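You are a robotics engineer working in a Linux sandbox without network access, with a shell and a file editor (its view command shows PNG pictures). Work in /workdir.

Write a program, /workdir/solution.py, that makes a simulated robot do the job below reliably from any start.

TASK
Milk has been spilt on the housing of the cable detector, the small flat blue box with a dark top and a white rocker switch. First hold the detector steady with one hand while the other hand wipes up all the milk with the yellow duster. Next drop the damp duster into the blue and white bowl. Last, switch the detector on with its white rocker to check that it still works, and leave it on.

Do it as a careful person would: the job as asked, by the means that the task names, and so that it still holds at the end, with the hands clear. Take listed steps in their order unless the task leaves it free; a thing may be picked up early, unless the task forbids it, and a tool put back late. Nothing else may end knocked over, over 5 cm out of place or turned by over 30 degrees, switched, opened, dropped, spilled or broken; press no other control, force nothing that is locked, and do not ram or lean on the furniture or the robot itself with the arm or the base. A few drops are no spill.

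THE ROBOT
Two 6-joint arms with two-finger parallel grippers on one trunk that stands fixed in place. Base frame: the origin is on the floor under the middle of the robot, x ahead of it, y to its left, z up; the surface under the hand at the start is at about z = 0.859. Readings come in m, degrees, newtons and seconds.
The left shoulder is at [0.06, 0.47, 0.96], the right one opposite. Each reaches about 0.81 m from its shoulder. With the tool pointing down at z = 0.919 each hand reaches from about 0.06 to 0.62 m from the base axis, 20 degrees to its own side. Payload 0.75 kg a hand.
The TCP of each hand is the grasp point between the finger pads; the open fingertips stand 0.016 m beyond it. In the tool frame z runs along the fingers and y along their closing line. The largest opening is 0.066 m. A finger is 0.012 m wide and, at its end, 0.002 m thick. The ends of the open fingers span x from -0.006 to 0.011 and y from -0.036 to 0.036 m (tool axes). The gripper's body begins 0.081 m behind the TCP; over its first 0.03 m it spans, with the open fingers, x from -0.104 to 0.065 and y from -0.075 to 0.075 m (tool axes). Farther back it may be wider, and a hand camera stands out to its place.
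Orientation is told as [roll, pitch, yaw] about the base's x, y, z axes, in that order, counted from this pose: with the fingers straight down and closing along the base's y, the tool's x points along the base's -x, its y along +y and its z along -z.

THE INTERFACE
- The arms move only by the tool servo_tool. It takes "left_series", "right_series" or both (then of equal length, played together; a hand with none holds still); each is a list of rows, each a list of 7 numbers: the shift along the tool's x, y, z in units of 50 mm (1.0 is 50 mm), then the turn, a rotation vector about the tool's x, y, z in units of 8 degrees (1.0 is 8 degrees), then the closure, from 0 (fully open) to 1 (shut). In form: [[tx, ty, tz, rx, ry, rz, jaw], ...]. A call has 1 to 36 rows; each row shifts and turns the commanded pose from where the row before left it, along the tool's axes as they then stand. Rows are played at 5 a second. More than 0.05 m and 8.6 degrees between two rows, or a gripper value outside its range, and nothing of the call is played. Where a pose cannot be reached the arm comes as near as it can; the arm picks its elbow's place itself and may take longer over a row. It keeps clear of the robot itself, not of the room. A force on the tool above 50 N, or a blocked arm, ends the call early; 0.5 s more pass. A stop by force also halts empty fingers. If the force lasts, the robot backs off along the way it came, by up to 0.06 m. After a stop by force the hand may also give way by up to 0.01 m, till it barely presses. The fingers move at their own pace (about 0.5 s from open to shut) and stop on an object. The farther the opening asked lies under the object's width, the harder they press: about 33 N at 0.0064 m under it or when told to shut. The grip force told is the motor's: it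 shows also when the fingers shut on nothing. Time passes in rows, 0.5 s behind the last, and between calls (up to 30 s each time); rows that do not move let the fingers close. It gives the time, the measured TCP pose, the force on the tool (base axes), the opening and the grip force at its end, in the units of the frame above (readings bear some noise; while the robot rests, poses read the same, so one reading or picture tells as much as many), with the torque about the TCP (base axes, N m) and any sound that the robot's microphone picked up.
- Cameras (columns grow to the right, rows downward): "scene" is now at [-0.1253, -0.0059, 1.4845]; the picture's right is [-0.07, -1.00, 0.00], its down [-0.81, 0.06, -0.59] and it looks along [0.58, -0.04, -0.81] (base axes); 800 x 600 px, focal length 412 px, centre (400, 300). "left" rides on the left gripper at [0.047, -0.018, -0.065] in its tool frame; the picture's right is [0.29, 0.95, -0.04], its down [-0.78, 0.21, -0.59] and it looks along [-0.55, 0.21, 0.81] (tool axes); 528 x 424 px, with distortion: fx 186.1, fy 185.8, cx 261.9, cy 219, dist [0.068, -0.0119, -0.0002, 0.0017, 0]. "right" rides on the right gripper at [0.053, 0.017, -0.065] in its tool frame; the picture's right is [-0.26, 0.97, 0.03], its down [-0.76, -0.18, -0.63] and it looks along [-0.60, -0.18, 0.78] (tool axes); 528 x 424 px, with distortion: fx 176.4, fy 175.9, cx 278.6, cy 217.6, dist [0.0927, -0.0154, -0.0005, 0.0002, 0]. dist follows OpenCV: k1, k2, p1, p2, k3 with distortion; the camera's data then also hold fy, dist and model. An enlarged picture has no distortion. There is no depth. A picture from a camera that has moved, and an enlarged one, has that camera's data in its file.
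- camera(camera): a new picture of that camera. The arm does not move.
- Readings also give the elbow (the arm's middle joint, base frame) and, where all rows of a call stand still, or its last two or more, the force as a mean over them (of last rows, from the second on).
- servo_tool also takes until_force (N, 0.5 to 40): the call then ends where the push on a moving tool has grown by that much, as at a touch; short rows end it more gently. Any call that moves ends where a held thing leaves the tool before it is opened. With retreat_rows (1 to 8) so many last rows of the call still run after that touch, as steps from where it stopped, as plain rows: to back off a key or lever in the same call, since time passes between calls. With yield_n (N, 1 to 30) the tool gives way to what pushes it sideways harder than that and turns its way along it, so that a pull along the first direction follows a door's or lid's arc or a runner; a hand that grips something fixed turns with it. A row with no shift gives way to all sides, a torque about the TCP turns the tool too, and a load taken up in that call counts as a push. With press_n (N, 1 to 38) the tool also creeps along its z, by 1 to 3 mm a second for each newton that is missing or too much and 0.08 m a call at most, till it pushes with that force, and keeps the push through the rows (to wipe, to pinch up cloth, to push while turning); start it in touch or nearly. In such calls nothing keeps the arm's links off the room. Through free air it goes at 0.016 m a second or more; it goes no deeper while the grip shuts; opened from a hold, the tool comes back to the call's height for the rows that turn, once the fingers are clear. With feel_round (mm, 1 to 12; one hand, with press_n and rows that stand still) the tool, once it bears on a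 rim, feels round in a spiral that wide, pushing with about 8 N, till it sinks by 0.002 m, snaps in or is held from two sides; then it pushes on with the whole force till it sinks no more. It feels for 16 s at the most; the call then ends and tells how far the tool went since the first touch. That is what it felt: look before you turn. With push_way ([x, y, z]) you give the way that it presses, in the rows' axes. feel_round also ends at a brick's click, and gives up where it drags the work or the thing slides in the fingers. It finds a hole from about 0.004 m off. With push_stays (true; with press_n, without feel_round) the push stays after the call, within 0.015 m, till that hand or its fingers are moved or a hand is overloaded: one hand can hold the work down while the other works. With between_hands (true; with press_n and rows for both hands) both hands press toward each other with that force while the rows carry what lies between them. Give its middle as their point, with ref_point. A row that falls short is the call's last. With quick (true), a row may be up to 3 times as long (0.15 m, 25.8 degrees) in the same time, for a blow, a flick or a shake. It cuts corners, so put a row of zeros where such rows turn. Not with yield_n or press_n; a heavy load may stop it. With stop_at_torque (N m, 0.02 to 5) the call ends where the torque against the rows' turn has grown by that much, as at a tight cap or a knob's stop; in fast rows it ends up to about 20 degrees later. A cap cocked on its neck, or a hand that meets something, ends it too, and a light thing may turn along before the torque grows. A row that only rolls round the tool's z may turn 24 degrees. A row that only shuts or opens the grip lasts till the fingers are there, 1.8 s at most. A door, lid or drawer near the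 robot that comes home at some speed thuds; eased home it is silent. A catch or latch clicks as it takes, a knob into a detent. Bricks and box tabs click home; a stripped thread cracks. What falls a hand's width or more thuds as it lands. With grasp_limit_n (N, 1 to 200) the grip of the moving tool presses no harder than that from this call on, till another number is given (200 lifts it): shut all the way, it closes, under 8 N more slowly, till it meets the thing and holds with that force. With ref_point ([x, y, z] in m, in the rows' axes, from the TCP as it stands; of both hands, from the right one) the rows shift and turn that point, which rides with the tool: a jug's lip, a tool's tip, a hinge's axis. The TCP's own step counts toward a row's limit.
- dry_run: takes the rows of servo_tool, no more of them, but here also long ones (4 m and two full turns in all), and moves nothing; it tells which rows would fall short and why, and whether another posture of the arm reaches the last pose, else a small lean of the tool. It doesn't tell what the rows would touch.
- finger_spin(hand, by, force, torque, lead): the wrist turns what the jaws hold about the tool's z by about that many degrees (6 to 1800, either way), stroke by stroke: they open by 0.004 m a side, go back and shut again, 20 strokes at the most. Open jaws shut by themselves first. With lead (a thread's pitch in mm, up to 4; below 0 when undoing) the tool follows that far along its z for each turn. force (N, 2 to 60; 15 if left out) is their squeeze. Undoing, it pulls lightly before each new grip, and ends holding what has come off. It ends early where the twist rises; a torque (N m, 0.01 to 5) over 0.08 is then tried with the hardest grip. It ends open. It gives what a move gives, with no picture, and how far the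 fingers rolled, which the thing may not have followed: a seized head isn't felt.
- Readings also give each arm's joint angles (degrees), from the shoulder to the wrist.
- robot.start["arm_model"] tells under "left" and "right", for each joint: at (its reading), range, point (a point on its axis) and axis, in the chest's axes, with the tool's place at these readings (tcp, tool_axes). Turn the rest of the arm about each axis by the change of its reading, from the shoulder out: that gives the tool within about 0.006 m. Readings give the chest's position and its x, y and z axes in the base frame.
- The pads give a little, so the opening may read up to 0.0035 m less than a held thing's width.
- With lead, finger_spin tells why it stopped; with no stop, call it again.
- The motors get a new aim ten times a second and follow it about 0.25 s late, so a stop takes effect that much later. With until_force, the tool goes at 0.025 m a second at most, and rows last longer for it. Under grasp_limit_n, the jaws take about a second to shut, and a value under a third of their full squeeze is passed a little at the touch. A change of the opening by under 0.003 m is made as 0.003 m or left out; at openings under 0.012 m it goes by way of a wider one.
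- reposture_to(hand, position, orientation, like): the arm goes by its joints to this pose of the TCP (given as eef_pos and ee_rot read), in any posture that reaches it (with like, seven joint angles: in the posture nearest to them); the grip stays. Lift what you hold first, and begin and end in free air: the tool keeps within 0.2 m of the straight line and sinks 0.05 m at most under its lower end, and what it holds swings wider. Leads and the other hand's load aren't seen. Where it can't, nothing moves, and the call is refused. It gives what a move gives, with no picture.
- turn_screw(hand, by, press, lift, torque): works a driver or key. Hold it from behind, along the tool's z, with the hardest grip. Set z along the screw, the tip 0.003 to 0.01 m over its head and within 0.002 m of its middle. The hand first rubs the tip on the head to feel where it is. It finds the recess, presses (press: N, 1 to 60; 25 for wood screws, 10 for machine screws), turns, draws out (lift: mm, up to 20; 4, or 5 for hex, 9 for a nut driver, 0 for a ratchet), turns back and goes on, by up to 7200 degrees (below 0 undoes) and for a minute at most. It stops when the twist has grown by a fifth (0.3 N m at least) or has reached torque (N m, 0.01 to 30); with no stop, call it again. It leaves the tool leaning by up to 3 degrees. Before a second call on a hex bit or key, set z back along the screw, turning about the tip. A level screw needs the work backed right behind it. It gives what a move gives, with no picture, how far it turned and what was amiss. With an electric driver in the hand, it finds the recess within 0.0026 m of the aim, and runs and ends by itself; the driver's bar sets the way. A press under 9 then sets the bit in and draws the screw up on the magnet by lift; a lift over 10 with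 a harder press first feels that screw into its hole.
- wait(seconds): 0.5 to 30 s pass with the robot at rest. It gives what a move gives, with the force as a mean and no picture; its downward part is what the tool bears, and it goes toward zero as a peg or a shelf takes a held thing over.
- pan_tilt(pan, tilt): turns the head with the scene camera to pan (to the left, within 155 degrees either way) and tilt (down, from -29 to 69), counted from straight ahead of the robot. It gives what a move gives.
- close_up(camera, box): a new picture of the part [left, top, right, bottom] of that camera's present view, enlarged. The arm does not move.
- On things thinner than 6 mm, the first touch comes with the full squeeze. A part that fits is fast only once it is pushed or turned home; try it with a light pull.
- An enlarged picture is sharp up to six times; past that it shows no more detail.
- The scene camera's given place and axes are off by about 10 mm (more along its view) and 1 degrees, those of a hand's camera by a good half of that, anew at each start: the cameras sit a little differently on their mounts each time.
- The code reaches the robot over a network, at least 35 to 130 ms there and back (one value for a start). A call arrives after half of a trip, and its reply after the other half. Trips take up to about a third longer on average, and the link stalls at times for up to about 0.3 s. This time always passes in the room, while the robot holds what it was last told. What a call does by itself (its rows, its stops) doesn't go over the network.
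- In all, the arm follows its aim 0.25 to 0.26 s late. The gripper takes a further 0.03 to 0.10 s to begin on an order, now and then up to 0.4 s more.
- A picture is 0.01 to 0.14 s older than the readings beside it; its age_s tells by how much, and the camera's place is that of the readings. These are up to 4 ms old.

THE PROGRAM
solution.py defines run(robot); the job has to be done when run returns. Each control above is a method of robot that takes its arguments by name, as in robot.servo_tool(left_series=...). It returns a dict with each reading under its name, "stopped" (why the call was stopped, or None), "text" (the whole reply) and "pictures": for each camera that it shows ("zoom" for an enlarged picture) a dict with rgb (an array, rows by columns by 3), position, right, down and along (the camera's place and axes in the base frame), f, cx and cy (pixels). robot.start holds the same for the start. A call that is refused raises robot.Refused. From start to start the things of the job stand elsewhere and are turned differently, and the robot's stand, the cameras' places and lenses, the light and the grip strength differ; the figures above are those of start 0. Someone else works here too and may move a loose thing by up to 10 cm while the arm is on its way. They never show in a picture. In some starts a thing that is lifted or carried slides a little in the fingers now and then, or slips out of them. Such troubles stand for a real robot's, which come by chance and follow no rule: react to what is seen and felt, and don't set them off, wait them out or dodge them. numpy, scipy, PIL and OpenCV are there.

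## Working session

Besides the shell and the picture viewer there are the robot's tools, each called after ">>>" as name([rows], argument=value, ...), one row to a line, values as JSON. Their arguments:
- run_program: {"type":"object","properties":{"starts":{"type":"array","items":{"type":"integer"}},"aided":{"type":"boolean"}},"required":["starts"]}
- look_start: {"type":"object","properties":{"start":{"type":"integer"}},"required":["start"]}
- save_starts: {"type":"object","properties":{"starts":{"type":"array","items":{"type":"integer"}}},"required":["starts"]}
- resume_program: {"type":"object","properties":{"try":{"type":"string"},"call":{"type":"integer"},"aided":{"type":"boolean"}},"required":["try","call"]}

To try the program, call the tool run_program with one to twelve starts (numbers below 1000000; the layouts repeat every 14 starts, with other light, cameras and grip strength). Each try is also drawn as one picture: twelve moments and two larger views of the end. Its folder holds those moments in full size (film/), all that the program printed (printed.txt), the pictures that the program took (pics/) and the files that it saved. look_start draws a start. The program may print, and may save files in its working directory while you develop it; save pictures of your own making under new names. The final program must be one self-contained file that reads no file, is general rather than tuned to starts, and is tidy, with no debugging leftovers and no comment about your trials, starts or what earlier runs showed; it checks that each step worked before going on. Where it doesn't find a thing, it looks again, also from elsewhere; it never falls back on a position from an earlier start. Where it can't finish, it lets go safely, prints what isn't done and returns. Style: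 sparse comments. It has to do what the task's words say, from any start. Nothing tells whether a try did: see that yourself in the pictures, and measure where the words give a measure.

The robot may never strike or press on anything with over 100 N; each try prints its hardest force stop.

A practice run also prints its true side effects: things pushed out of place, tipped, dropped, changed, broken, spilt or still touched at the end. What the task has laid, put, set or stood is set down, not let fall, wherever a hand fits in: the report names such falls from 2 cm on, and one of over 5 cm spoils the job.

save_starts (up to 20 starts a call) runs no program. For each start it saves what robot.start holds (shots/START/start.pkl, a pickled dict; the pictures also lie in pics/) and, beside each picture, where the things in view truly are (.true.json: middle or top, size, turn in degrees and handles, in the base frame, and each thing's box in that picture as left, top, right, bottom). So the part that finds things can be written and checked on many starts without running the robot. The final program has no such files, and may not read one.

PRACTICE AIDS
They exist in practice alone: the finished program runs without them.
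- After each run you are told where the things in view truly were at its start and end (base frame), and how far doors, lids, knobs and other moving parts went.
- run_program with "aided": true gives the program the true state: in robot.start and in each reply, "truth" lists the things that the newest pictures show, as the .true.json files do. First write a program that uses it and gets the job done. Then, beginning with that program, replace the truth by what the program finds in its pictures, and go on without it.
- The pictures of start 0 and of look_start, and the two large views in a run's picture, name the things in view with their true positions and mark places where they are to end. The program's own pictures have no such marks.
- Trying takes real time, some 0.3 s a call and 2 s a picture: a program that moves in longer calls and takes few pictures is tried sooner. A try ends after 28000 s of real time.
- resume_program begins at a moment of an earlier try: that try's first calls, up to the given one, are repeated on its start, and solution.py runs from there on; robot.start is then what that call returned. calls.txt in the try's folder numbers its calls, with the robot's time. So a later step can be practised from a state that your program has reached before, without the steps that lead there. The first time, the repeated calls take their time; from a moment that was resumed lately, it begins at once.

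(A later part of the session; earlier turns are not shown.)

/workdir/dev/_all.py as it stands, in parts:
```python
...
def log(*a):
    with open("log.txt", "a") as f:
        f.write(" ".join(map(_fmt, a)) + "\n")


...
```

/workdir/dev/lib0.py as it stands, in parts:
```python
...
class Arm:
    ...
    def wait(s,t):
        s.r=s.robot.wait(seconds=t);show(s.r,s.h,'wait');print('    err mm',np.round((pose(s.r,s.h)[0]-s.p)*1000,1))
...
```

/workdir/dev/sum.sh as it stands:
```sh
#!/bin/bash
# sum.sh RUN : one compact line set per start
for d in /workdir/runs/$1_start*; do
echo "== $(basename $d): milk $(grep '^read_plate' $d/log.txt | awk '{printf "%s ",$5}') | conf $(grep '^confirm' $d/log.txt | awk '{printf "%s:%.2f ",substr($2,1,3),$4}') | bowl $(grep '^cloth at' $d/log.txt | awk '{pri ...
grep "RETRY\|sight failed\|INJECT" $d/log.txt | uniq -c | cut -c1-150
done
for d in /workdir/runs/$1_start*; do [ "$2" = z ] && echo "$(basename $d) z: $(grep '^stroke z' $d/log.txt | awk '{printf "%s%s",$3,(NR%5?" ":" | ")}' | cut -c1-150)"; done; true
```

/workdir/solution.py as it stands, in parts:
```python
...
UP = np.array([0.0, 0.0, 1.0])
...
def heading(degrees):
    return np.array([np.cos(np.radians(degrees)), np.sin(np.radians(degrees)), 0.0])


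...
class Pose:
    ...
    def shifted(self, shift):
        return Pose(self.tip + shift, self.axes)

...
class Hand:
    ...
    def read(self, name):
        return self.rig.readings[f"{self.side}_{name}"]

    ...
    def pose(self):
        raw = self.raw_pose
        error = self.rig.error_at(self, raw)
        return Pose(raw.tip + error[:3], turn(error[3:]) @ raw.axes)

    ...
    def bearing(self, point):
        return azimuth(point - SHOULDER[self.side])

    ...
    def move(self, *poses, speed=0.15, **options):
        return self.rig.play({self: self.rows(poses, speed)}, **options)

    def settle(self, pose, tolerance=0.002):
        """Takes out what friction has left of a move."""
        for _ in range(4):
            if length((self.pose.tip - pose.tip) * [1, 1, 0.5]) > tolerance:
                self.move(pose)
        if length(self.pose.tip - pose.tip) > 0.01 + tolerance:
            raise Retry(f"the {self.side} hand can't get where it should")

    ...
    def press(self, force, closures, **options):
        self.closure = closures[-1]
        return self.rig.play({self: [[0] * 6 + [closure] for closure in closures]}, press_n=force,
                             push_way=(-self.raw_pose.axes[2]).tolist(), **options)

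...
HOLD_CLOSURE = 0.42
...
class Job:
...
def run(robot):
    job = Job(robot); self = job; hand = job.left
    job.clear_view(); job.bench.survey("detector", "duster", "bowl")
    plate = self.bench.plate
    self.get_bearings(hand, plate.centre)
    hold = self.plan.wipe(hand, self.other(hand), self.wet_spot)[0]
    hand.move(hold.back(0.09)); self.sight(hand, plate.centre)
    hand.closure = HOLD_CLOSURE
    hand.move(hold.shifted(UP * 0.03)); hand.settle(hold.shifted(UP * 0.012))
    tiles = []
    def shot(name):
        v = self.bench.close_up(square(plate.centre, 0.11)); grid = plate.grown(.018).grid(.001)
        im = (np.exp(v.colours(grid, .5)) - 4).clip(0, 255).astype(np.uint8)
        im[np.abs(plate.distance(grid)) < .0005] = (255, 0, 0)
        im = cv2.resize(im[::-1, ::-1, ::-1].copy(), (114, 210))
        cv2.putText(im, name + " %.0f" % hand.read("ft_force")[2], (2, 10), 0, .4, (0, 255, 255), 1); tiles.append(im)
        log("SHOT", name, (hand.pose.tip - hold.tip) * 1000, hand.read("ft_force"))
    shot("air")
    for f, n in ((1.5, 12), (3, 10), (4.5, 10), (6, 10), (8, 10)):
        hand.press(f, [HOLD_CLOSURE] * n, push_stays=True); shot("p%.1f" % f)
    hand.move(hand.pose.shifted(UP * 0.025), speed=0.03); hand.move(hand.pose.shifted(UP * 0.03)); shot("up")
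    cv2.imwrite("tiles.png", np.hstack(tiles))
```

>>> run_program(starts=[10,22,19,16,9,7])

```text
start 10: the program ran to its end; ended at 37 s after 26 calls; force stops 0; side effects: none; picture: runs/017_start10/film.png
truly, at the start (base frame, m): yellow duster middle [0.285, -0.175, 0.855], its own corners [[0.249, -0.304, 0.855], [0.25, -0.304, 0.856], [0.255, -0.048, 0.857], [0.253, -0.046, 0.855]], 53% lying open; cable detector middle [0.304, 0.053, 0.869], turned 123.0 degrees; cereal bowl middle [0.48, 0.135, 0.891], turned -91.0 degrees; cable detector switch middle [0.329, 0.015, 0.888], turned to -12.0 degrees (shut -12.0, open 12.0); vice jaw middle [0.496, -0.322, 0.954], slid to 0.0 (shut 0.0, open 0.064); oak block middle [0.607, 0.027, 0.896], turned -5.0 degrees; moisture meter middle [0.292, 0.453, 0.867], turned -63.0 degrees
truly, at the end (base frame, m): yellow duster middle [0.285, -0.175, 0.855], its own corners [[0.249, -0.304, 0.855], [0.25, -0.304, 0.856], [0.255, -0.048, 0.857], [0.253, -0.046, 0.855]], 53% lying open; cable detector middle [0.303, 0.057, 0.869], turned 123.0 degrees; cereal bowl middle [0.48, 0.135, 0.891], turned -91.0 degrees; cable detector switch middle [0.328, 0.019, 0.888], turned to -12.0 degrees (shut -12.0, open 12.0); vice jaw middle [0.496, -0.322, 0.954], slid to 0.0 (shut 0.0, open 0.064); vice handle middle [0.523, -0.403, 0.898], turned to 0.0 degrees (shut 0.0, open 2880.0); oak block middle [0.607, 0.027, 0.896], turned -5.0 degrees; moisture meter middle [0.292, 0.453, 0.867], turned -63.0 degrees; moisture meter switch middle [0.271, 0.495, 0.884], turned to -12.0 degrees (shut -12.0, open 12.0); painted skirting length middle [0.551, 0.447, 0.865], turned -98.0 degrees
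truly, parts that move: cable detector switch turns from -12 (shut) to 12 (open) degrees: -12 at the start, -12 to -12 on the way, -12 at the end; vice jaw slides from 0 (shut) to 64 (open) mm: 0 at the start, 0 to 0 on the way, 0 at the end; moisture meter switch turns from -12 (shut) to 12 (open) degrees: -12 at the start, -12 to -12 on the way, -12 at the end; vice handle turns from 0 (shut) to 2880 (open) degrees: 0 at the start, 0 to 0 on the way, 0 at the end; pipe press trigger slides from 0 (shut) to 8 (open) mm: -0 at the start, -0 to -0 on the way, -0 at the end

start 22: the program ran to its end; ended at 39 s after 27 calls; force stops 0; side effects: none; picture: runs/017_start22/film.png
truly, at the start (base frame, m): yellow duster middle [0.383, -0.153, 0.858], its own corners [[0.363, -0.285, 0.858], [0.363, -0.284, 0.859], [0.337, -0.03, 0.859], [0.335, -0.028, 0.858]], 53% lying open; cable detector middle [0.355, 0.083, 0.872], turned 147.0 degrees; cereal bowl middle [0.629, 0.203, 0.89], turned 1.0 degrees; cable detector switch middle [0.393, 0.058, 0.891], turned to -12.0 degrees (shut -12.0, open 12.0); moisture meter middle [0.308, 0.459, 0.87], turned -139.0 degrees; moisture meter switch middle [0.342, 0.489, 0.887], turned to -12.0 degrees (shut -12.0, open 12.0); vice jaw middle [0.61, -0.273, 0.957], slid to 0.0 (shut 0.0, open 0.064)
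truly, at the end (base frame, m): yellow duster middle [0.383, -0.153, 0.858], its own corners [[0.363, -0.285, 0.858], [0.363, -0.284, 0.859], [0.337, -0.03, 0.859], [0.335, -0.028, 0.858]], 53% lying open; cable detector middle [0.352, 0.087, 0.872], turned 147.0 degrees; cereal bowl middle [0.629, 0.203, 0.89], turned 1.0 degrees; cable detector switch middle [0.39, 0.062, 0.891], turned to -12.0 degrees (shut -12.0, open 12.0); moisture meter middle [0.308, 0.459, 0.87], turned -139.0 degrees; moisture meter switch middle [0.342, 0.489, 0.887], turned to -12.0 degrees (shut -12.0, open 12.0); vice jaw middle [0.61, -0.273, 0.957], slid to 0.0 (shut 0.0, open 0.064); vice handle middle [0.647, -0.35, 0.901], turned to 0.0 degrees (shut 0.0, open 2880.0)
truly, parts that move: cable detector switch turns from -12 (shut) to 12 (open) degrees: -12 at the start, -12 to -12 on the way, -12 at the end; moisture meter switch turns from -12 (shut) to 12 (open) degrees: -12 at the start, -12 to -12 on the way, -12 at the end; vice jaw slides from 0 (shut) to 64 (open) mm: 0 at the start, 0 to 0 on the way, 0 at the end; vice handle turns from 0 (shut) to 2880 (open) degrees: 0 at the start, 0 to 0 on the way, 0 at the end; pipe press trigger slides from 0 (shut) to 8 (open) mm: -0 at the start, -0 to -0 on the way, -0 at the end; press jaw slides from 0 (shut) to 18 (open) mm: -0 at the start, -0 to -0 on the way, -0 at the end

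start 19: the program ran to its end; ended at 37 s after 26 calls; force stops 0; side effects: none; picture: runs/017_start19/film.png
truly, at the start (base frame, m): yellow duster middle [0.421, -0.129, 0.854], its own corners [[0.398, -0.261, 0.853], [0.398, -0.26, 0.855], [0.378, -0.005, 0.855], [0.376, -0.003, 0.853]], 53% lying open; cable detector middle [0.409, 0.118, 0.867], turned -39.0 degrees; cereal bowl middle [0.716, 0.226, 0.887], turned 0.0 degrees; cable detector switch middle [0.374, 0.147, 0.886], turned to -12.0 degrees (shut -12.0, open 12.0); moisture meter middle [0.362, 0.501, 0.865], turned -130.0 degrees; moisture meter switch middle [0.391, 0.537, 0.882], turned to -12.0 degrees (shut -12.0, open 12.0); pipe press trigger middle [0.364, 0.717, 1.007], slid to -0.0 (shut 0.0, open 0.008)
truly, at the end (base frame, m): yellow duster middle [0.421, -0.129, 0.854], its own corners [[0.398, -0.261, 0.853], [0.398, -0.26, 0.855], [0.378, -0.005, 0.855], [0.376, -0.003, 0.853]], 53% lying open; cable detector middle [0.407, 0.121, 0.867], turned -40.0 degrees; cereal bowl middle [0.716, 0.226, 0.887], turned 0.0 degrees; cable detector switch middle [0.372, 0.15, 0.886], turned to -12.0 degrees (shut -12.0, open 12.0); moisture meter middle [0.362, 0.501, 0.865], turned -130.0 degrees; moisture meter switch middle [0.391, 0.537, 0.882], turned to -12.0 degrees (shut -12.0, open 12.0); vice jaw middle [0.645, -0.254, 0.952], slid to 0.0 (shut 0.0, open 0.064)
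truly, parts that move: cable detector switch turns from -12 (shut) to 12 (open) degrees: -12 at the start, -12 to -12 on the way, -12 at the end; moisture meter switch turns from -12 (shut) to 12 (open) degrees: -12 at the start, -12 to -12 on the way, -12 at the end; pipe press trigger slides from 0 (shut) to 8 (open) mm: -0 at the start, -0 to -0 on the way, -0 at the end; press jaw slides from 0 (shut) to 18 (open) mm: -0 at the start, -0 to -0 on the way, -0 at the end; vice jaw slides from 0 (shut) to 64 (open) mm: 0 at the start, 0 to 0 on the way, 0 at the end

start 16: the program ran to its end; ended at 36 s after 25 calls; force stops 0; side effects: none; picture: runs/017_start16/film.png
truly, at the start (base frame, m): yellow duster middle [0.306, -0.14, 0.87], its own corners [[0.273, -0.27, 0.87], [0.273, -0.269, 0.871], [0.273, -0.014, 0.871], [0.271, -0.012, 0.87]], 53% lying open; cable detector middle [0.304, 0.102, 0.884], turned 66.0 degrees; cereal bowl middle [0.461, 0.121, 0.9], turned 99.0 degrees; cable detector switch middle [0.285, 0.061, 0.903], turned to -12.0 degrees (shut -12.0, open 12.0); vice jaw middle [0.519, -0.283, 0.969], slid to 0.0 (shut 0.0, open 0.064); moisture meter middle [0.276, 0.48, 0.882], turned -89.0 degrees; moisture meter switch middle [0.275, 0.527, 0.899], turned to -12.0 degrees (shut -12.0, open 12.0); oak block middle [0.666, 0.092, 0.911], turned -55.0 degrees
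truly, at the end (base frame, m): yellow duster middle [0.306, -0.14, 0.87], its own corners [[0.273, -0.27, 0.87], [0.273, -0.269, 0.871], [0.273, -0.014, 0.871], [0.271, -0.012, 0.87]], 53% lying open; cable detector middle [0.302, 0.103, 0.884], turned 66.0 degrees; cereal bowl middle [0.461, 0.121, 0.9], turned 99.0 degrees; cable detector switch middle [0.284, 0.062, 0.903], turned to -12.0 degrees (shut -12.0, open 12.0); vice jaw middle [0.519, -0.283, 0.969], slid to 0.0 (shut 0.0, open 0.064); moisture meter middle [0.276, 0.48, 0.882], turned -89.0 degrees; vice handle middle [0.549, -0.363, 0.913], turned to 0.0 degrees (shut 0.0, open 2880.0); oak block middle [0.666, 0.092, 0.911], turned -55.0 degrees; moisture meter switch middle [0.275, 0.527, 0.899], turned to -12.0 degrees (shut -12.0, open 12.0); painted skirting length middle [0.556, 0.501, 0.88], turned -92.0 degrees
truly, parts that move: cable detector switch turns from -12 (shut) to 12 (open) degrees: -12 at the start, -12 to -12 on the way, -12 at the end; vice jaw slides from 0 (shut) to 64 (open) mm: 0 at the start, 0 to 0 on the way, 0 at the end; moisture meter switch turns from -12 (shut) to 12 (open) degrees: -12 at the start, -12 to -12 on the way, -12 at the end; vice handle turns from 0 (shut) to 2880 (open) degrees: 0 at the start, 0 to 0 on the way, 0 at the end

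start 9: the program ran to its end; ended at 36 s after 25 calls; force stops 0; side effects: none; picture: runs/017_start9/film.png
truly, at the start (base frame, m): yellow duster middle [0.288, -0.124, 0.87], its own corners [[0.247, -0.252, 0.87], [0.248, -0.251, 0.872], [0.262, 0.004, 0.872], [0.26, 0.006, 0.87]], 53% lying open; cable detector middle [0.323, 0.11, 0.884], turned 91.0 degrees; cereal bowl middle [0.499, 0.133, 0.9], turned 65.0 degrees; cable detector switch middle [0.324, 0.064, 0.903], turned to -12.0 degrees (shut -12.0, open 12.0); vice jaw middle [0.493, -0.278, 0.969], slid to 0.0 (shut 0.0, open 0.064); moisture meter middle [0.318, 0.499, 0.882], turned -81.0 degrees; vice handle middle [0.518, -0.361, 0.913], turned to 0.0 degrees (shut 0.0, open 2880.0); moisture meter switch middle [0.31, 0.544, 0.899], turned to -12.0 degrees (shut -12.0, open 12.0)
truly, at the end (base frame, m): yellow duster middle [0.288, -0.124, 0.87], its own corners [[0.247, -0.252, 0.87], [0.248, -0.251, 0.872], [0.262, 0.004, 0.872], [0.26, 0.006, 0.87]], 53% lying open; cable detector middle [0.321, 0.112, 0.884], turned 91.0 degrees; cereal bowl middle [0.499, 0.133, 0.9], turned 65.0 degrees; cable detector switch middle [0.323, 0.066, 0.903], turned to -12.0 degrees (shut -12.0, open 12.0); vice jaw middle [0.493, -0.278, 0.969], slid to 0.0 (shut 0.0, open 0.064); vice handle middle [0.518, -0.361, 0.913], turned to 0.0 degrees (shut 0.0, open 2880.0); moisture meter middle [0.318, 0.499, 0.882], turned -81.0 degrees; moisture meter switch middle [0.31, 0.544, 0.899], turned to -12.0 degrees (shut -12.0, open 12.0); oak block middle [0.718, 0.048, 0.911], turned 36.0 degrees; painted skirting length middle [0.591, 0.514, 0.88], turned -93.0 degrees
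truly, parts that move: cable detector switch turns from -12 (shut) to 12 (open) degrees: -12 at the start, -12 to -12 on the way, -12 at the end; vice jaw slides from 0 (shut) to 64 (open) mm: 0 at the start, 0 to 0 on the way, 0 at the end; vice handle turns from 0 (shut) to 2880 (open) degrees: 0 at the start, 0 to 0 on the way, 0 at the end; moisture meter switch turns from -12 (shut) to 12 (open) degrees: -12 at the start, -12 to -12 on the way, -12 at the end; pipe press trigger slides from 0 (shut) to 8 (open) mm: -0 at the start, -0 to -0 on the way, -0 at the end

start 7: the program ran to its end; ended at 35 s after 25 calls; force stops 0; side effects: none; picture: runs/017_start7/film.png
truly, at the start (base frame, m): yellow duster middle [0.297, -0.148, 0.867], its own corners [[0.257, -0.276, 0.867], [0.258, -0.275, 0.869], [0.27, -0.02, 0.869], [0.268, -0.018, 0.867]], 53% lying open; cable detector middle [0.315, 0.082, 0.881], turned -92.0 degrees; cereal bowl middle [0.483, 0.126, 0.9], turned 168.0 degrees; cable detector switch middle [0.317, 0.127, 0.9], turned to -12.0 degrees (shut -12.0, open 12.0); vice jaw middle [0.503, -0.3, 0.966], slid to 0.0 (shut 0.0, open 0.064); moisture meter middle [0.311, 0.461, 0.879], turned -53.0 degrees; moisture meter switch middle [0.283, 0.498, 0.896], turned to -12.0 degrees (shut -12.0, open 12.0); oak block middle [0.653, 0.021, 0.908], turned 42.0 degrees; vice handle middle [0.529, -0.382, 0.91], turned to 0.0 degrees (shut 0.0, open 2880.0)
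truly, at the end (base frame, m): yellow duster middle [0.297, -0.148, 0.867], its own corners [[0.257, -0.276, 0.867], [0.258, -0.275, 0.869], [0.27, -0.02, 0.869], [0.268, -0.018, 0.867]], 53% lying open; cable detector middle [0.314, 0.083, 0.881], turned -92.0 degrees; cereal bowl middle [0.483, 0.126, 0.9], turned 168.0 degrees; cable detector switch middle [0.315, 0.129, 0.9], turned to -12.0 degrees (shut -12.0, open 12.0); vice jaw middle [0.503, -0.3, 0.966], slid to 0.0 (shut 0.0, open 0.064); moisture meter middle [0.311, 0.461, 0.879], turned -53.0 degrees; vice handle middle [0.529, -0.382, 0.91], turned to 0.0 degrees (shut 0.0, open 2880.0); moisture meter switch middle [0.283, 0.498, 0.896], turned to -12.0 degrees (shut -12.0, open 12.0); oak block middle [0.653, 0.021, 0.908], turned 42.0 degrees; painted skirting length middle [0.558, 0.456, 0.877], turned -100.0 degrees
truly, parts that move: cable detector switch turns from -12 (shut) to 12 (open) degrees: -12 at the start, -12 to -12 on the way, -12 at the end; vice jaw slides from 0 (shut) to 64 (open) mm: 0 at the start, 0 to 0 on the way, 0 at the end; moisture meter switch turns from -12 (shut) to 12 (open) degrees: -12 at the start, -12 to -12 on the way, -12 at the end; vice handle turns from 0 (shut) to 2880 (open) degrees: 0 at the start, 0 to 0 on the way, 0 at the end; pipe press trigger slides from 0 (shut) to 8 (open) mm: -0 at the start, -0 to -0 on the way, -0 at the end; press jaw slides from 0 (shut) to 18 (open) mm: -0 at the start, -0 to -0 on the way, -0 at the end
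```

```bash
cd /workdir && cat > dev/tiles.py <<'E'
import cv2,glob,sys,numpy as np
T=[]
for d in sorted(glob.glob(f'runs/{sys.argv[1]}_start*')):
    im=cv2.imread(d+'/tiles.png');cv2.putText(im,d[9:],(2,200),0,.45,(0,255,0),1);T.append(im)
    print(d[9:],' | '.join(l[5:].strip().replace('  ',' ') for l in open(d+'/log.txt') if l.startswith('SHOT')))
if len(T)%2:T.append(T[0]*0)
cv2.imwrite('dev/v.png',np.vstack([np.hstack(T[i:i+2]) for i in range(0,len(T),2)]))
E
python3 dev/tiles.py 017 | sed 's/00 / /g; s/00\]/]/g'
```

```text
start10 air [ 0.2 -0.3 9.6] [1.8 -4.7 4.1] | p1.5 [-0.7 1.  3.8] [0.5 -2.8 6.4] | p3.0 [-0.3 -0.1 1. ] [0.8 -2.3 8.9] | p4.5 [-0. -0.4 1. ] [-0.6 -0.2 11.0] | p6.0 [ 0.2 -0.5 1.1] [0.0 -2.2 12.1] | p8.0 [ 0.5 -1.1 1. ] [-0.1 -1.6 13.5] | up [-3.7 6.1 31.3] [-1.3 0.7 -9.1]
start16 air [ 0.1 -0.8 12.3] [2.5 -1.5 6.5] | p1.5 [-0.6 -1.3 5.7] [2.8 -0.3 6.2] | p3.0 [-0.1 -1.7 5.1] [2.3 -0.8 8.8] | p4.5 [ 0. -1.8 5.1] [2.2 -1.1 10.2] | p6.0 [ 0.1 -2.1 5.1] [2.8 0.5 10.7] | p8.0 [-0.1 -2.5 5. ] [3.5 0.3 13.0] | up [-4.7 2.4 36.7] [-0.2 0.3 -7.9]
start19 air [ 1.2 -1.2 12.1] [-0.1 -1.2 5.6] | p1.5 [ 0.5 -0.1 5.5] [0.8 -2.4 6.1] | p3.0 [ 1.5 -0.6 -2.4] [-0.7 -1.4 9.3] | p4.5 [ 2. -0.9 -2.4] [-1.1 -1.2 10.0] | p6.0 [ 2.6 -1.5 -2.6] [-0.9 -0.8 10.9] | p8.0 [ 3.5 -2.1 -2.5] [-0.8 -1.5 13.4] | up [-0.7 4.7 26. ] [0.0 -0.6 -8.9]
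start22 air [ 0.4 -0.9 10.8] [0.8 -1.8 5.1] | p1.5 [-0.7 0.8 5.2] [1.2 -1.9 7.6] | p3.0 [-0.6 -0.1 -1.7] [1.1 -0.7 10.1] | p4.5 [-0.4 -0.5 -1.8] [0.4 -2.2 10.9] | p6.0 [-0.2 -0.9 -1.6] [-0.9 -1.0 11.8] | p8.0 [ 0.2 -1.7 -1.6] [0.1 -0.8 13.6] | up [-5.  4.8 26.7] [1.2 -0.1 -10.7]
start7 air [ 0.3 0.5 11.9] [1.6 -2.0 6.1] | p1.5 [0.1 0.6 7.2] [1.1 -1.7 7.2] | p3.0 [0.4 0.6 6.3] [2.5 -2.5 8.7] | p4.5 [0.5 0.6 6.3] [3.4 -1.8 11.8] | p6.0 [0.6 0.3 6.2] [3.5 -1.9 14.0] | p8.0 [ 0.8 -0.  6.2] [4.3 -3.7 16.9] | up [-3.7 4.4 38.1] [0.6 0.0 -9.1]
start9 air [ 0.4 -0.4 11.9] [2.8 0.2 7.0] | p1.5 [ 0.2 -1.5 8.4] [1.5 -0.8 6.2] | p3.0 [ 0.4 -1.9 4.2] [1.6 0.0 9.7] | p4.5 [ 0.7 -2.2 4.2] [0.5 -0.4 11.2] | p6.0 [ 1.2 -2.5 4. ] [1.9 -0.6 11.6] | p8.0 [ 1.5 -3.7 4.1] [0.7 -0.1 14.6] | up [-3.8 1.7 32.2] [0.4 -0.5 -9.3]
```

View /workdir/dev/v.png

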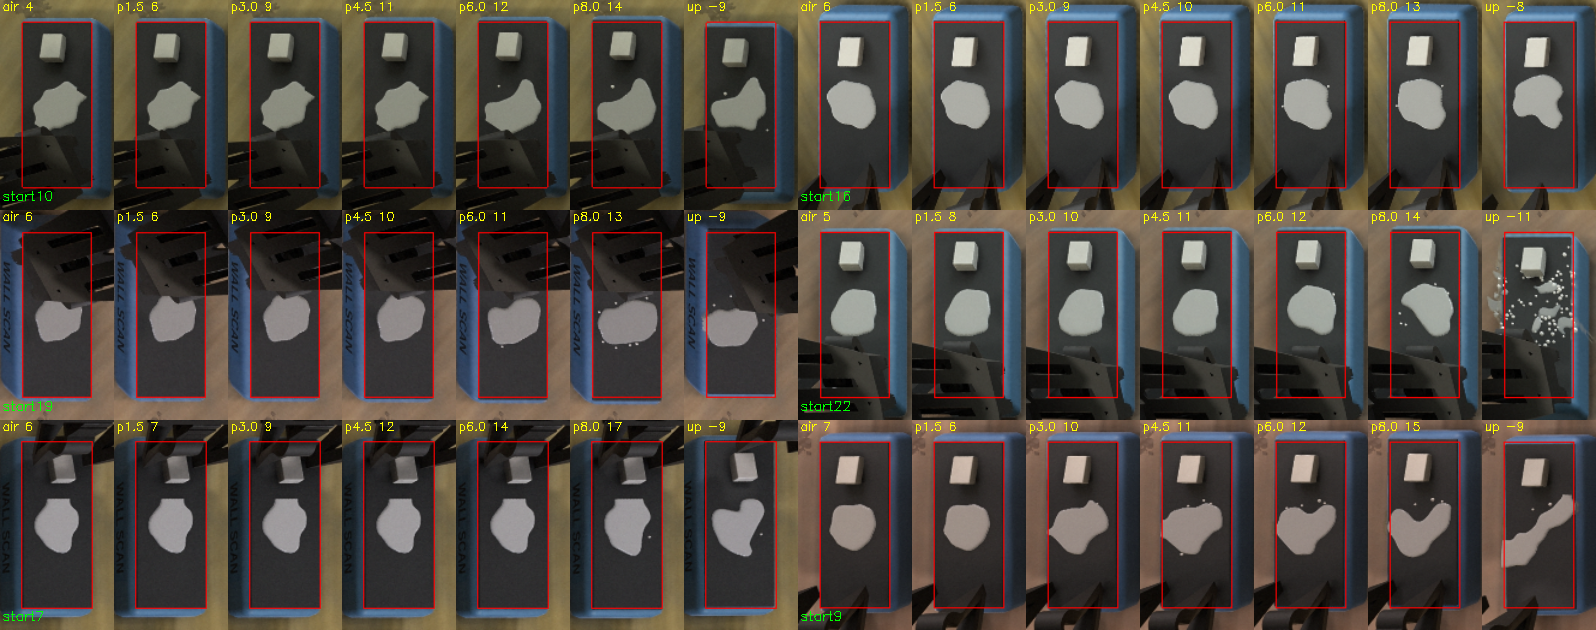

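```bash
cd /workdir && dev/sum.sh 016 z; grep -A32 -m1 "^stroke cost" runs/016_start24/log.txt | grep -v "^stroke z" | cut -c1-130
```

```text
== 016_start10: milk 1218 165 168 20 20 0 0 0  | conf det:0.01 dus:0.02 det:0.01 det:0.02 bow:0.01 det:0.10  | bowl 0  | drop <r1.4  | chi 3 1 2 2 1 1 0 1 0 
== 016_start17: milk 1251 103 103 22 22 0 0 0 0  | conf det:0.00 dus:0.01 dus:0.01 det:0.01 det:0.00 dus:0.10 bow:0.01 det:0.03  | bowl 0  | drop <l0.6  | chi 0 2 1 5 9 0 5 0 3 1 0 
      1 INJECT start
      1 RETRY the duster slipped out of the fingers
      1 RETRY the other hand doesn't catch the duster
== 016_start21: milk 1261 17 16 6 6 5 5 0 0 0  | conf det:0.01 dus:0.01 det:0.02 det:0.01 det:0.01 bow:0.01 det:0.02  | bowl 0  | drop <r1.1  | chi 2 4 4 1 1 9 1 1 0 1 4 
== 016_start22: milk 1204 79 79 17 17 9 9 0 0 0 0  | conf det:0.00 dus:0.01 det:0.04 det:0.04 det:0.00 dus:0.02 bow:0.00 det:0.06  | bowl 0  | drop <l0.2 <l0.2  | chi 5 1 2 1 0 5 0 0 4 1 1 
      1 sight failed left (98, 139)
      1 INJECT carry
      1 RETRY the duster slipped out of the fingers
== 016_start23: milk 1197 0 0 0  | conf det:0.01 dus:0.01 bow:0.01 det:0.03  | bowl 0  | drop <r1.9  | chi 2 0 3 1 0 
== 016_start24: milk 1240 0 0 0  | conf det:0.01 dus:0.01 bow:0.01 det:0.12  | bowl 0  | drop <r2.3  | chi 5 4 2 1 2 
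== 016_start26: milk 1214 0 0 0 0  | conf det:0.02 dus:0.01 dus:0.10 bow:0.00 det:0.02  | bowl 181  | drop <l0.2  | chi 0 1 1 2 2 2 
      1 RETRY the other hand doesn't catch the duster
== 016_start27: milk 1275 0 0 0  | conf det:0.00 dus:0.01 bow:0.01 det:0.04  | bowl 0  | drop <l0.2  | chi 3 2 1 1 1 
016_start10 z: 1 2 -1 1 -1 | 0 3 1 -1 2 | 26 2 0 -1 -1 | 0 -3 2 1 0 | -3 2 -1 -1 0 | 8 -7 0 0 0 | 24 2 0 -1 1 | 5 -10 1 0 0 | -3 4 -1 0 0 | 5 3 1 1 2 | 24 1 -1 0 0 |
016_start17 z: 1 7 1 -1 0 | 7 -13 0 1 2 | 21 9 -2 0 0 | 4 -17 0 2 1 | 2 7 -1 0 -1 | -7 -7 1 2 0 | 21 6 0 -1 -1 | 7 -9 2 1 1 | 3 6 0 0 -1 | 8 5 0 2 0 | 24 3 1 0 -1 | 
016_start21 z: 6 1 -1 0 -1 | 12 -7 -1 0 0 | 29 3 -1 0 -1 | 4 7 -2 0 1 | 7 2 -2 0 -1 | 4 5 1 -2 -1 | 26 3 -1 -1 -1 | 7 7 -1 1 -1 | 4 2 0 -2 -1 | 8 -10 -2 0 0 | 30 1 -
016_start22 z: -1 9 0 0 0 | 11 -11 0 0 1 | 22 9 0 -1 0 | 6 -3 0 2 1 | 7 1 1 0 0 | 11 -3 1 1 1 | 23 8 1 -1 0 | 5 3 0 1 -1 | 2 8 0 -1 0 | 5 1 2 0 1 | 29 3 -1 0 1 | 7 -
016_start23 z: 6 2 1 0 1 | -2 -5 0 1 0 | 31 2 0 -1 -1 | -1 -11 1 1 1 | 
016_start24 z: 1 3 -1 -1 -1 | 2 -1 1 -1 0 | 27 1 -1 0 -1 | 0 -12 1 -1 0 | 
016_start26 z: 7 3 1 -1 0 | 9 -12 2 0 0 | 29 5 0 -1 -2 | 2 -1 1 0 2 | 
016_start27 z: 0 8 -1 0 -1 | 5 0 0 0 1 | 21 9 -1 0 0 | 2 -2 0 0 1 | 
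stroke cost 0.879 [<r tip [ 243.   26. 1000.] lean 40 to 107 br 127 | d 0.475 q 38 55 -83> <r tip [ 340.   88. 1000.] lean 40 to 1
  . 52.2 <r tip [ 247.   25. 1017.] lean 41 to 105 br 128 | d 0.477 q 37 55 -82> F [-1.500 -3.600 3.300] w 0.0032 11.5    
  . 54.6 <r tip [257.  41. 931.] lean 40 to 107 br 127 | d 0.470 q 42 48 -91> F [-1.900 -2.800 4.800] w 0.0032 11.1    
  . 55.7 <r tip [278.  47. 933.] lean 40 to 107 br 127 | d 0.486 q 42 51 -90> F [-11.900 -15.800 -2.200] w 0.0032 11.2    
  . 56.9 <r tip [297.  60. 929.] lean 40 to 107 br 127 | d 0.508 q 40 53 -89> F [-14.000 -18.100 -2.200] w 0.0032 11.1    
  . 58.1 <r tip [318.  74. 929.] lean 40 to 107 br 127 | d 0.529 q 40 56 -87> F [-14.800 -18.400 -3.300] w 0.0032 11.2    
  . 59.2 <r tip [335.  86. 929.] lean 40 to 107 br 127 | d 0.550 q 38 60 -85> F [-16.200 -20.900 -2.000] w 0.0032 11.1    
  . 60.9 <r tip [341.  88. 984.] lean 39 to 108 br 126 | d 0.573 q 34 70 -77> F [-11.100 -12.000 -7.800] w 0.0032 11.1    
  . 62.7 <r tip [340.  86. 931.] lean 40 to 107 br 127 | d 0.552 q 37 60 -85> F [13.400 16.800 3.000] w 0.0032 11.0    
  . 63.8 <r tip [317.  73. 929.] lean 39 to 107 br 126 | d 0.530 q 39 56 -86> F [16.100 19.600 -0.600] w 0.0032 11.2    
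  . 65.0 <r tip [299.  61. 931.] lean 40 to 107 br 127 | d 0.509 q 41 54 -89> F [15.100 19.200 -1.200] w 0.0032 11.8    
  . 66.2 <r tip [280.  48. 929.] lean 40 to 107 br 127 | d 0.487 q 42 50 -91> F [14.000 17.500 -2.000] w 0.0032 11.1    
  . 67.4 <r tip [259.  37. 929.] lean 40 to 107 br 127 | d 0.467 q 43 48 -93> F [11.400 17.200 -1.500] w 0.0032 11.1    
  . 69.0 <r tip [240.  25. 994.] lean 40 to 107 br 126 | d 0.471 q 38 54 -83> F [-1.300 -1.500 -10.100] w 0.0032 11.2    
  . 71.0 <r tip [261.  41. 956.] lean 41 to 104 br 129 | d 0.471 q 42 48 -91> F [3.000 4.800 7.000] w 0.0032 11.1    
  . 72.2 <r tip [276.  47. 931.] lean 40 to 107 br 126 | d 0.486 q 42 51 -90> F [-13.000 -15.200 -1.600] w 0.0032 11.3    
  . 73.3 <r tip [298.  60. 928.] lean 40 to 108 br 126 | d 0.508 q 41 53 -89> F [-14.500 -16.100 -2.500] w 0.0032 11.2    
  . 74.5 <r tip [317.  73. 930.] lean 40 to 107 br 127 | d 0.529 q 39 56 -87> F [-16.000 -18.800 -1.900] w 0.0032 11.0    
  . 75.7 <r tip [337.  85. 928.] lean 40 to 106 br 127 | d 0.548 q 38 59 -86> F [-15.300 -20.500 -2.900] w 0.0032 11.7    
```

```bash
cd /workdir && python3 - <<'E'
s=open('solution.py').read()
a=s.index('    for f, n in ((1.5, 12)');b=s.index('    cv2.imwrite("tiles.png"')
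s=s[:a]+'''    hand.press(4, [HOLD_CLOSURE] * 16, push_stays=True); shot("p4")
    job.rig.readings = robot.wait(seconds=8); shot("wait")
    hand.move(hand.pose.shifted(UP * 0.06), speed=0.2); shot("fast")
    hand.move(hold.shifted(UP * 0.03)); hand.settle(hold.shifted(UP * 0.012))
    hand.press(3, [HOLD_CLOSURE] * 16, push_stays=True); shot("p3")
    hand.press(1, [HOLD_CLOSURE] * 8, push_stays=True); shot("p1")
    hand.move(hand.pose.shifted(UP * 0.025), speed=0.03); hand.move(hand.pose.shifted(UP * 0.03)); shot("slow")
'''+s[b:]
open('solution.py','w').write(s)
E
```

```text
(no output)
```

>>> run_program(starts=[10,22,19,9])

```text
start 10: the program ran to its end; ended at 46 s after 29 calls; force stops 0; side effects: none; picture: runs/018_start10/film.png
truly, at the start (base frame, m): yellow duster middle [0.285, -0.175, 0.855], its own corners [[0.249, -0.304, 0.855], [0.25, -0.304, 0.856], [0.255, -0.048, 0.857], [0.253, -0.046, 0.855]], 53% lying open; cable detector middle [0.304, 0.053, 0.869], turned 123.0 degrees; cereal bowl middle [0.48, 0.135, 0.891], turned -91.0 degrees; cable detector switch middle [0.329, 0.015, 0.888], turned to -12.0 degrees (shut -12.0, open 12.0); vice jaw middle [0.496, -0.322, 0.954], slid to 0.0 (shut 0.0, open 0.064); oak block middle [0.607, 0.027, 0.896], turned -5.0 degrees; moisture meter middle [0.292, 0.453, 0.867], turned -63.0 degrees
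truly, at the end (base frame, m): yellow duster middle [0.285, -0.175, 0.855], its own corners [[0.249, -0.304, 0.855], [0.25, -0.304, 0.856], [0.255, -0.048, 0.857], [0.253, -0.046, 0.855]], 53% lying open; cable detector middle [0.302, 0.06, 0.869], turned 123.0 degrees; cereal bowl middle [0.48, 0.135, 0.891], turned -91.0 degrees; cable detector switch middle [0.327, 0.022, 0.888], turned to -12.0 degrees (shut -12.0, open 12.0); vice jaw middle [0.496, -0.322, 0.954], slid to 0.0 (shut 0.0, open 0.064); vice handle middle [0.523, -0.403, 0.898], turned to 0.0 degrees (shut 0.0, open 2880.0); oak block middle [0.607, 0.027, 0.896], turned -5.0 degrees; moisture meter middle [0.292, 0.453, 0.867], turned -63.0 degrees; moisture meter switch middle [0.271, 0.495, 0.884], turned to -12.0 degrees (shut -12.0, open 12.0); painted skirting length middle [0.551, 0.447, 0.865], turned -98.0 degrees
truly, parts that move: cable detector switch turns from -12 (shut) to 12 (open) degrees: -12 at the start, -12 to -12 on the way, -12 at the end; vice jaw slides from 0 (shut) to 64 (open) mm: 0 at the start, 0 to 0 on the way, 0 at the end; moisture meter switch turns from -12 (shut) to 12 (open) degrees: -12 at the start, -12 to -12 on the way, -12 at the end; vice handle turns from 0 (shut) to 2880 (open) degrees: 0 at the start, 0 to 0 on the way, 0 at the end; pipe press trigger slides from 0 (shut) to 8 (open) mm: -0 at the start, -0 to -0 on the way, -0 at the end

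start 22: the program ran to its end; ended at 48 s after 30 calls; force stops 0; side effects: none; picture: runs/018_start22/film.png
truly, at the start (base frame, m): yellow duster middle [0.383, -0.153, 0.858], its own corners [[0.363, -0.285, 0.858], [0.363, -0.284, 0.859], [0.337, -0.03, 0.859], [0.335, -0.028, 0.858]], 53% lying open; cable detector middle [0.355, 0.083, 0.872], turned 147.0 degrees; cereal bowl middle [0.629, 0.203, 0.89], turned 1.0 degrees; cable detector switch middle [0.393, 0.058, 0.891], turned to -12.0 degrees (shut -12.0, open 12.0); moisture meter middle [0.308, 0.459, 0.87], turned -139.0 degrees; moisture meter switch middle [0.342, 0.489, 0.887], turned to -12.0 degrees (shut -12.0, open 12.0); vice jaw middle [0.61, -0.273, 0.957], slid to 0.0 (shut 0.0, open 0.064)
truly, at the end (base frame, m): yellow duster middle [0.383, -0.153, 0.858], its own corners [[0.363, -0.285, 0.858], [0.363, -0.284, 0.859], [0.337, -0.03, 0.859], [0.335, -0.028, 0.858]], 53% lying open; cable detector middle [0.35, 0.09, 0.872], turned 146.0 degrees; cereal bowl middle [0.629, 0.203, 0.89], turned 1.0 degrees; cable detector switch middle [0.388, 0.064, 0.891], turned to -12.0 degrees (shut -12.0, open 12.0); moisture meter middle [0.308, 0.459, 0.87], turned -139.0 degrees; moisture meter switch middle [0.342, 0.489, 0.887], turned to -12.0 degrees (shut -12.0, open 12.0); vice jaw middle [0.61, -0.273, 0.957], slid to 0.0 (shut 0.0, open 0.064); vice handle middle [0.647, -0.35, 0.901], turned to 0.0 degrees (shut 0.0, open 2880.0)
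truly, parts that move: cable detector switch turns from -12 (shut) to 12 (open) degrees: -12 at the start, -12 to -12 on the way, -12 at the end; moisture meter switch turns from -12 (shut) to 12 (open) degrees: -12 at the start, -12 to -12 on the way, -12 at the end; vice jaw slides from 0 (shut) to 64 (open) mm: 0 at the start, 0 to 0 on the way, 0 at the end; vice handle turns from 0 (shut) to 2880 (open) degrees: 0 at the start, 0 to 0 on the way, 0 at the end; pipe press trigger slides from 0 (shut) to 8 (open) mm: -0 at the start, -0 to -0 on the way, -0 at the end; press jaw slides from 0 (shut) to 18 (open) mm: -0 at the start, -0 to -0 on the way, -0 at the end

start 19: the program ran to its end; ended at 47 s after 30 calls; force stops 0; side effects: none; picture: runs/018_start19/film.png
truly, at the start (base frame, m): yellow duster middle [0.421, -0.129, 0.854], its own corners [[0.398, -0.261, 0.853], [0.398, -0.26, 0.855], [0.378, -0.005, 0.855], [0.376, -0.003, 0.853]], 53% lying open; cable detector middle [0.409, 0.118, 0.867], turned -39.0 degrees; cereal bowl middle [0.716, 0.226, 0.887], turned 0.0 degrees; cable detector switch middle [0.374, 0.147, 0.886], turned to -12.0 degrees (shut -12.0, open 12.0); moisture meter middle [0.362, 0.501, 0.865], turned -130.0 degrees; moisture meter switch middle [0.391, 0.537, 0.882], turned to -12.0 degrees (shut -12.0, open 12.0); pipe press trigger middle [0.364, 0.717, 1.007], slid to -0.0 (shut 0.0, open 0.008)
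truly, at the end (base frame, m): yellow duster middle [0.421, -0.129, 0.854], its own corners [[0.398, -0.261, 0.853], [0.398, -0.26, 0.855], [0.378, -0.005, 0.855], [0.376, -0.003, 0.853]], 53% lying open; cable detector middle [0.405, 0.121, 0.867], turned -40.0 degrees; cereal bowl middle [0.716, 0.226, 0.887], turned 0.0 degrees; cable detector switch middle [0.37, 0.15, 0.886], turned to -12.0 degrees (shut -12.0, open 12.0); moisture meter middle [0.362, 0.501, 0.865], turned -130.0 degrees; moisture meter switch middle [0.391, 0.537, 0.882], turned to -12.0 degrees (shut -12.0, open 12.0); vice jaw middle [0.645, -0.254, 0.952], slid to 0.0 (shut 0.0, open 0.064)
truly, parts that move: cable detector switch turns from -12 (shut) to 12 (open) degrees: -12 at the start, -12 to -12 on the way, -12 at the end; moisture meter switch turns from -12 (shut) to 12 (open) degrees: -12 at the start, -12 to -12 on the way, -12 at the end; pipe press trigger slides from 0 (shut) to 8 (open) mm: -0 at the start, -0 to -0 on the way, -0 at the end; press jaw slides from 0 (shut) to 18 (open) mm: -0 at the start, -0 to -0 on the way, -0 at the end; vice jaw slides from 0 (shut) to 64 (open) mm: 0 at the start, 0 to 0 on the way, 0 at the end

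start 9: the program ran to its end; ended at 45 s after 28 calls; force stops 0; side effects: none; picture: runs/018_start9/film.png
truly, at the start (base frame, m): yellow duster middle [0.288, -0.124, 0.87], its own corners [[0.247, -0.252, 0.87], [0.248, -0.251, 0.872], [0.262, 0.004, 0.872], [0.26, 0.006, 0.87]], 53% lying open; cable detector middle [0.323, 0.11, 0.884], turned 91.0 degrees; cereal bowl middle [0.499, 0.133, 0.9], turned 65.0 degrees; cable detector switch middle [0.324, 0.064, 0.903], turned to -12.0 degrees (shut -12.0, open 12.0); vice jaw middle [0.493, -0.278, 0.969], slid to 0.0 (shut 0.0, open 0.064); moisture meter middle [0.318, 0.499, 0.882], turned -81.0 degrees; vice handle middle [0.518, -0.361, 0.913], turned to 0.0 degrees (shut 0.0, open 2880.0); moisture meter switch middle [0.31, 0.544, 0.899], turned to -12.0 degrees (shut -12.0, open 12.0)
truly, at the end (base frame, m): yellow duster middle [0.288, -0.124, 0.87], its own corners [[0.247, -0.252, 0.87], [0.248, -0.251, 0.872], [0.262, 0.004, 0.872], [0.26, 0.006, 0.87]], 53% lying open; cable detector middle [0.32, 0.112, 0.884], turned 92.0 degrees; cereal bowl middle [0.499, 0.133, 0.9], turned 65.0 degrees; cable detector switch middle [0.321, 0.067, 0.903], turned to -12.0 degrees (shut -12.0, open 12.0); vice jaw middle [0.493, -0.278, 0.969], slid to 0.0 (shut 0.0, open 0.064); vice handle middle [0.518, -0.361, 0.913], turned to 0.0 degrees (shut 0.0, open 2880.0); moisture meter middle [0.318, 0.499, 0.882], turned -81.0 degrees; moisture meter switch middle [0.31, 0.544, 0.899], turned to -12.0 degrees (shut -12.0, open 12.0); oak block middle [0.718, 0.048, 0.911], turned 36.0 degrees; painted skirting length middle [0.591, 0.514, 0.88], turned -93.0 degrees
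truly, parts that move: cable detector switch turns from -12 (shut) to 12 (open) degrees: -12 at the start, -12 to -12 on the way, -12 at the end; vice jaw slides from 0 (shut) to 64 (open) mm: 0 at the start, 0 to 0 on the way, 0 at the end; vice handle turns from 0 (shut) to 2880 (open) degrees: 0 at the start, 0 to 0 on the way, 0 at the end; moisture meter switch turns from -12 (shut) to 12 (open) degrees: -12 at the start, -12 to -12 on the way, -12 at the end; pipe press trigger slides from 0 (shut) to 8 (open) mm: -0 at the start, -0 to -0 on the way, -0 at the end
```

```bash
cd /workdir && python3 dev/tiles.py 018 | sed 's/00 / /g; s/00\]/]/g'
```

```text
start10 air [ 0.4 -0.2 9.9] [1.3 -3.6 5.6] | p4 [ 0.2 -0.4 0.3] [-0.7 -2.6 10.6] | wait [ 0.3 -0.3 0.3] [1.8 -5.0 9.7] | fast [-1.6 6.4 40.4] [-1.2 2.0 -8.6] | p3 [-0.7 -0.5 0.6] [2.0 -2.5 8.4] | p1 [-0.7 -0.5 0.6] [1.8 -1.5 9.6] | slow [-4.  6.5 34.6] [-0.3 0.8 -9.2]
start19 air [-0.2 -0.5 9.7] [1.1 -0.1 3.4] | p4 [ 0.2 0.3 -5.7] [0.5 -1.8 9.4] | wait [ 0.2 0.3 -5.7] [0.9 -1.8 9.5] | fast [-2.9 3. 31.7] [0.6 -0.8 -8.6] | p3 [ 0.8 -1.5 -5.6] [0.0 -2.0 7.2] | p1 [ 1.3 -2. -5.9] [-0.2 -2.2 8.4] | slow [-1.9 2.5 28.6] [0.9 -0.6 -9.8]
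start22 air [0.5 0. 9.5] [0.0 -1.9 4.7] | p4 [ 0.7 -2.1 -1.5] [-0.1 -0.8 11.5] | wait [ 0.7 -2.1 -1.5] [-1.0 -2.6 10.4] | fast [-2.7 1.9 34. ] [1.4 0.0 -9.1] | p3 [ 0.6 -0.1 -1.5] [0.7 -3.0 10.9] | p1 [ 0.7 -0.1 -1.5] [1.1 -2.5 10.1] | slow [-3.4 6.8 30.1] [0.9 0.7 -9.5]
start9 air [ 0.4 -0. 11.2] [2.9 0.2 7.0] | p4 [ 0.6 -1.4 4.1] [1.5 -0.5 9.6] | wait [ 0.6 -1.4 4. ] [1.3 -0.3 10.7] | fast [-3.9 0.4 42.1] [1.8 -0.6 -9.0] | p3 [ 1.1 -1.8 4.2] [1.1 -2.3 9.5] | p1 [ 1.1 -1.8 4.2] [0.8 -1.0 6.4] | slow [-4.1 2.6 38.1] [-0.1 -1.0 -10.1]
```

View /workdir/dev/v.png

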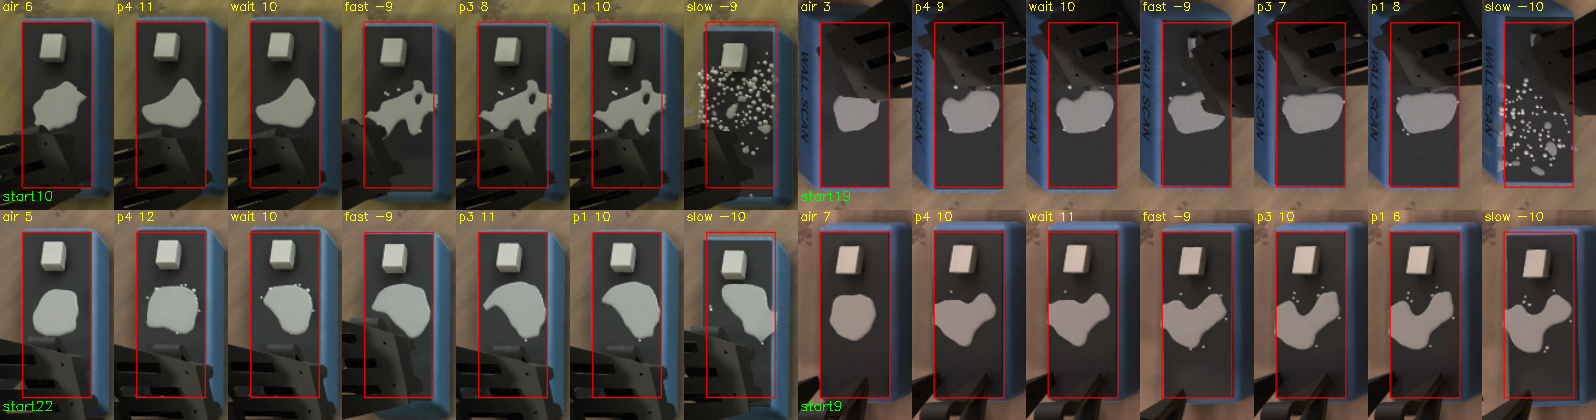

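```bash
cd /workdir && python3 - <<'E'
s=open('solution.py').read()
a=s.index('    hand.press(4, [HOLD_CLOSURE] * 16');b=s.index('    cv2.imwrite("tiles.png"')
s=s[:a]+'''    def down(name):
        hand.move(hold.shifted(UP * 0.03)); hand.settle(hold.shifted(UP * 0.012))
        hand.press(3, [HOLD_CLOSURE] * 20, push_stays=True); shot(name)
    hand.press(3, [HOLD_CLOSURE] * 20, push_stays=True); shot("p3")
    hand.move(hand.pose.shifted(UP * 0.075 - 0.06 * heading(hand.bearing(hold.tip))), speed=0.245); shot("in")
    down("p3")
    hand.move(hand.pose.shifted(UP * 0.09 - 0.03 * heading(hand.bearing(hold.tip))), speed=0.245); shot("half")
    down("p3")
    hand.move(hand.pose.shifted(UP * 0.09), speed=0.5, quick=True); shot("quick")
'''+s[b:]
open('solution.py','w').write(s)
E
```

```text
(no output)
```

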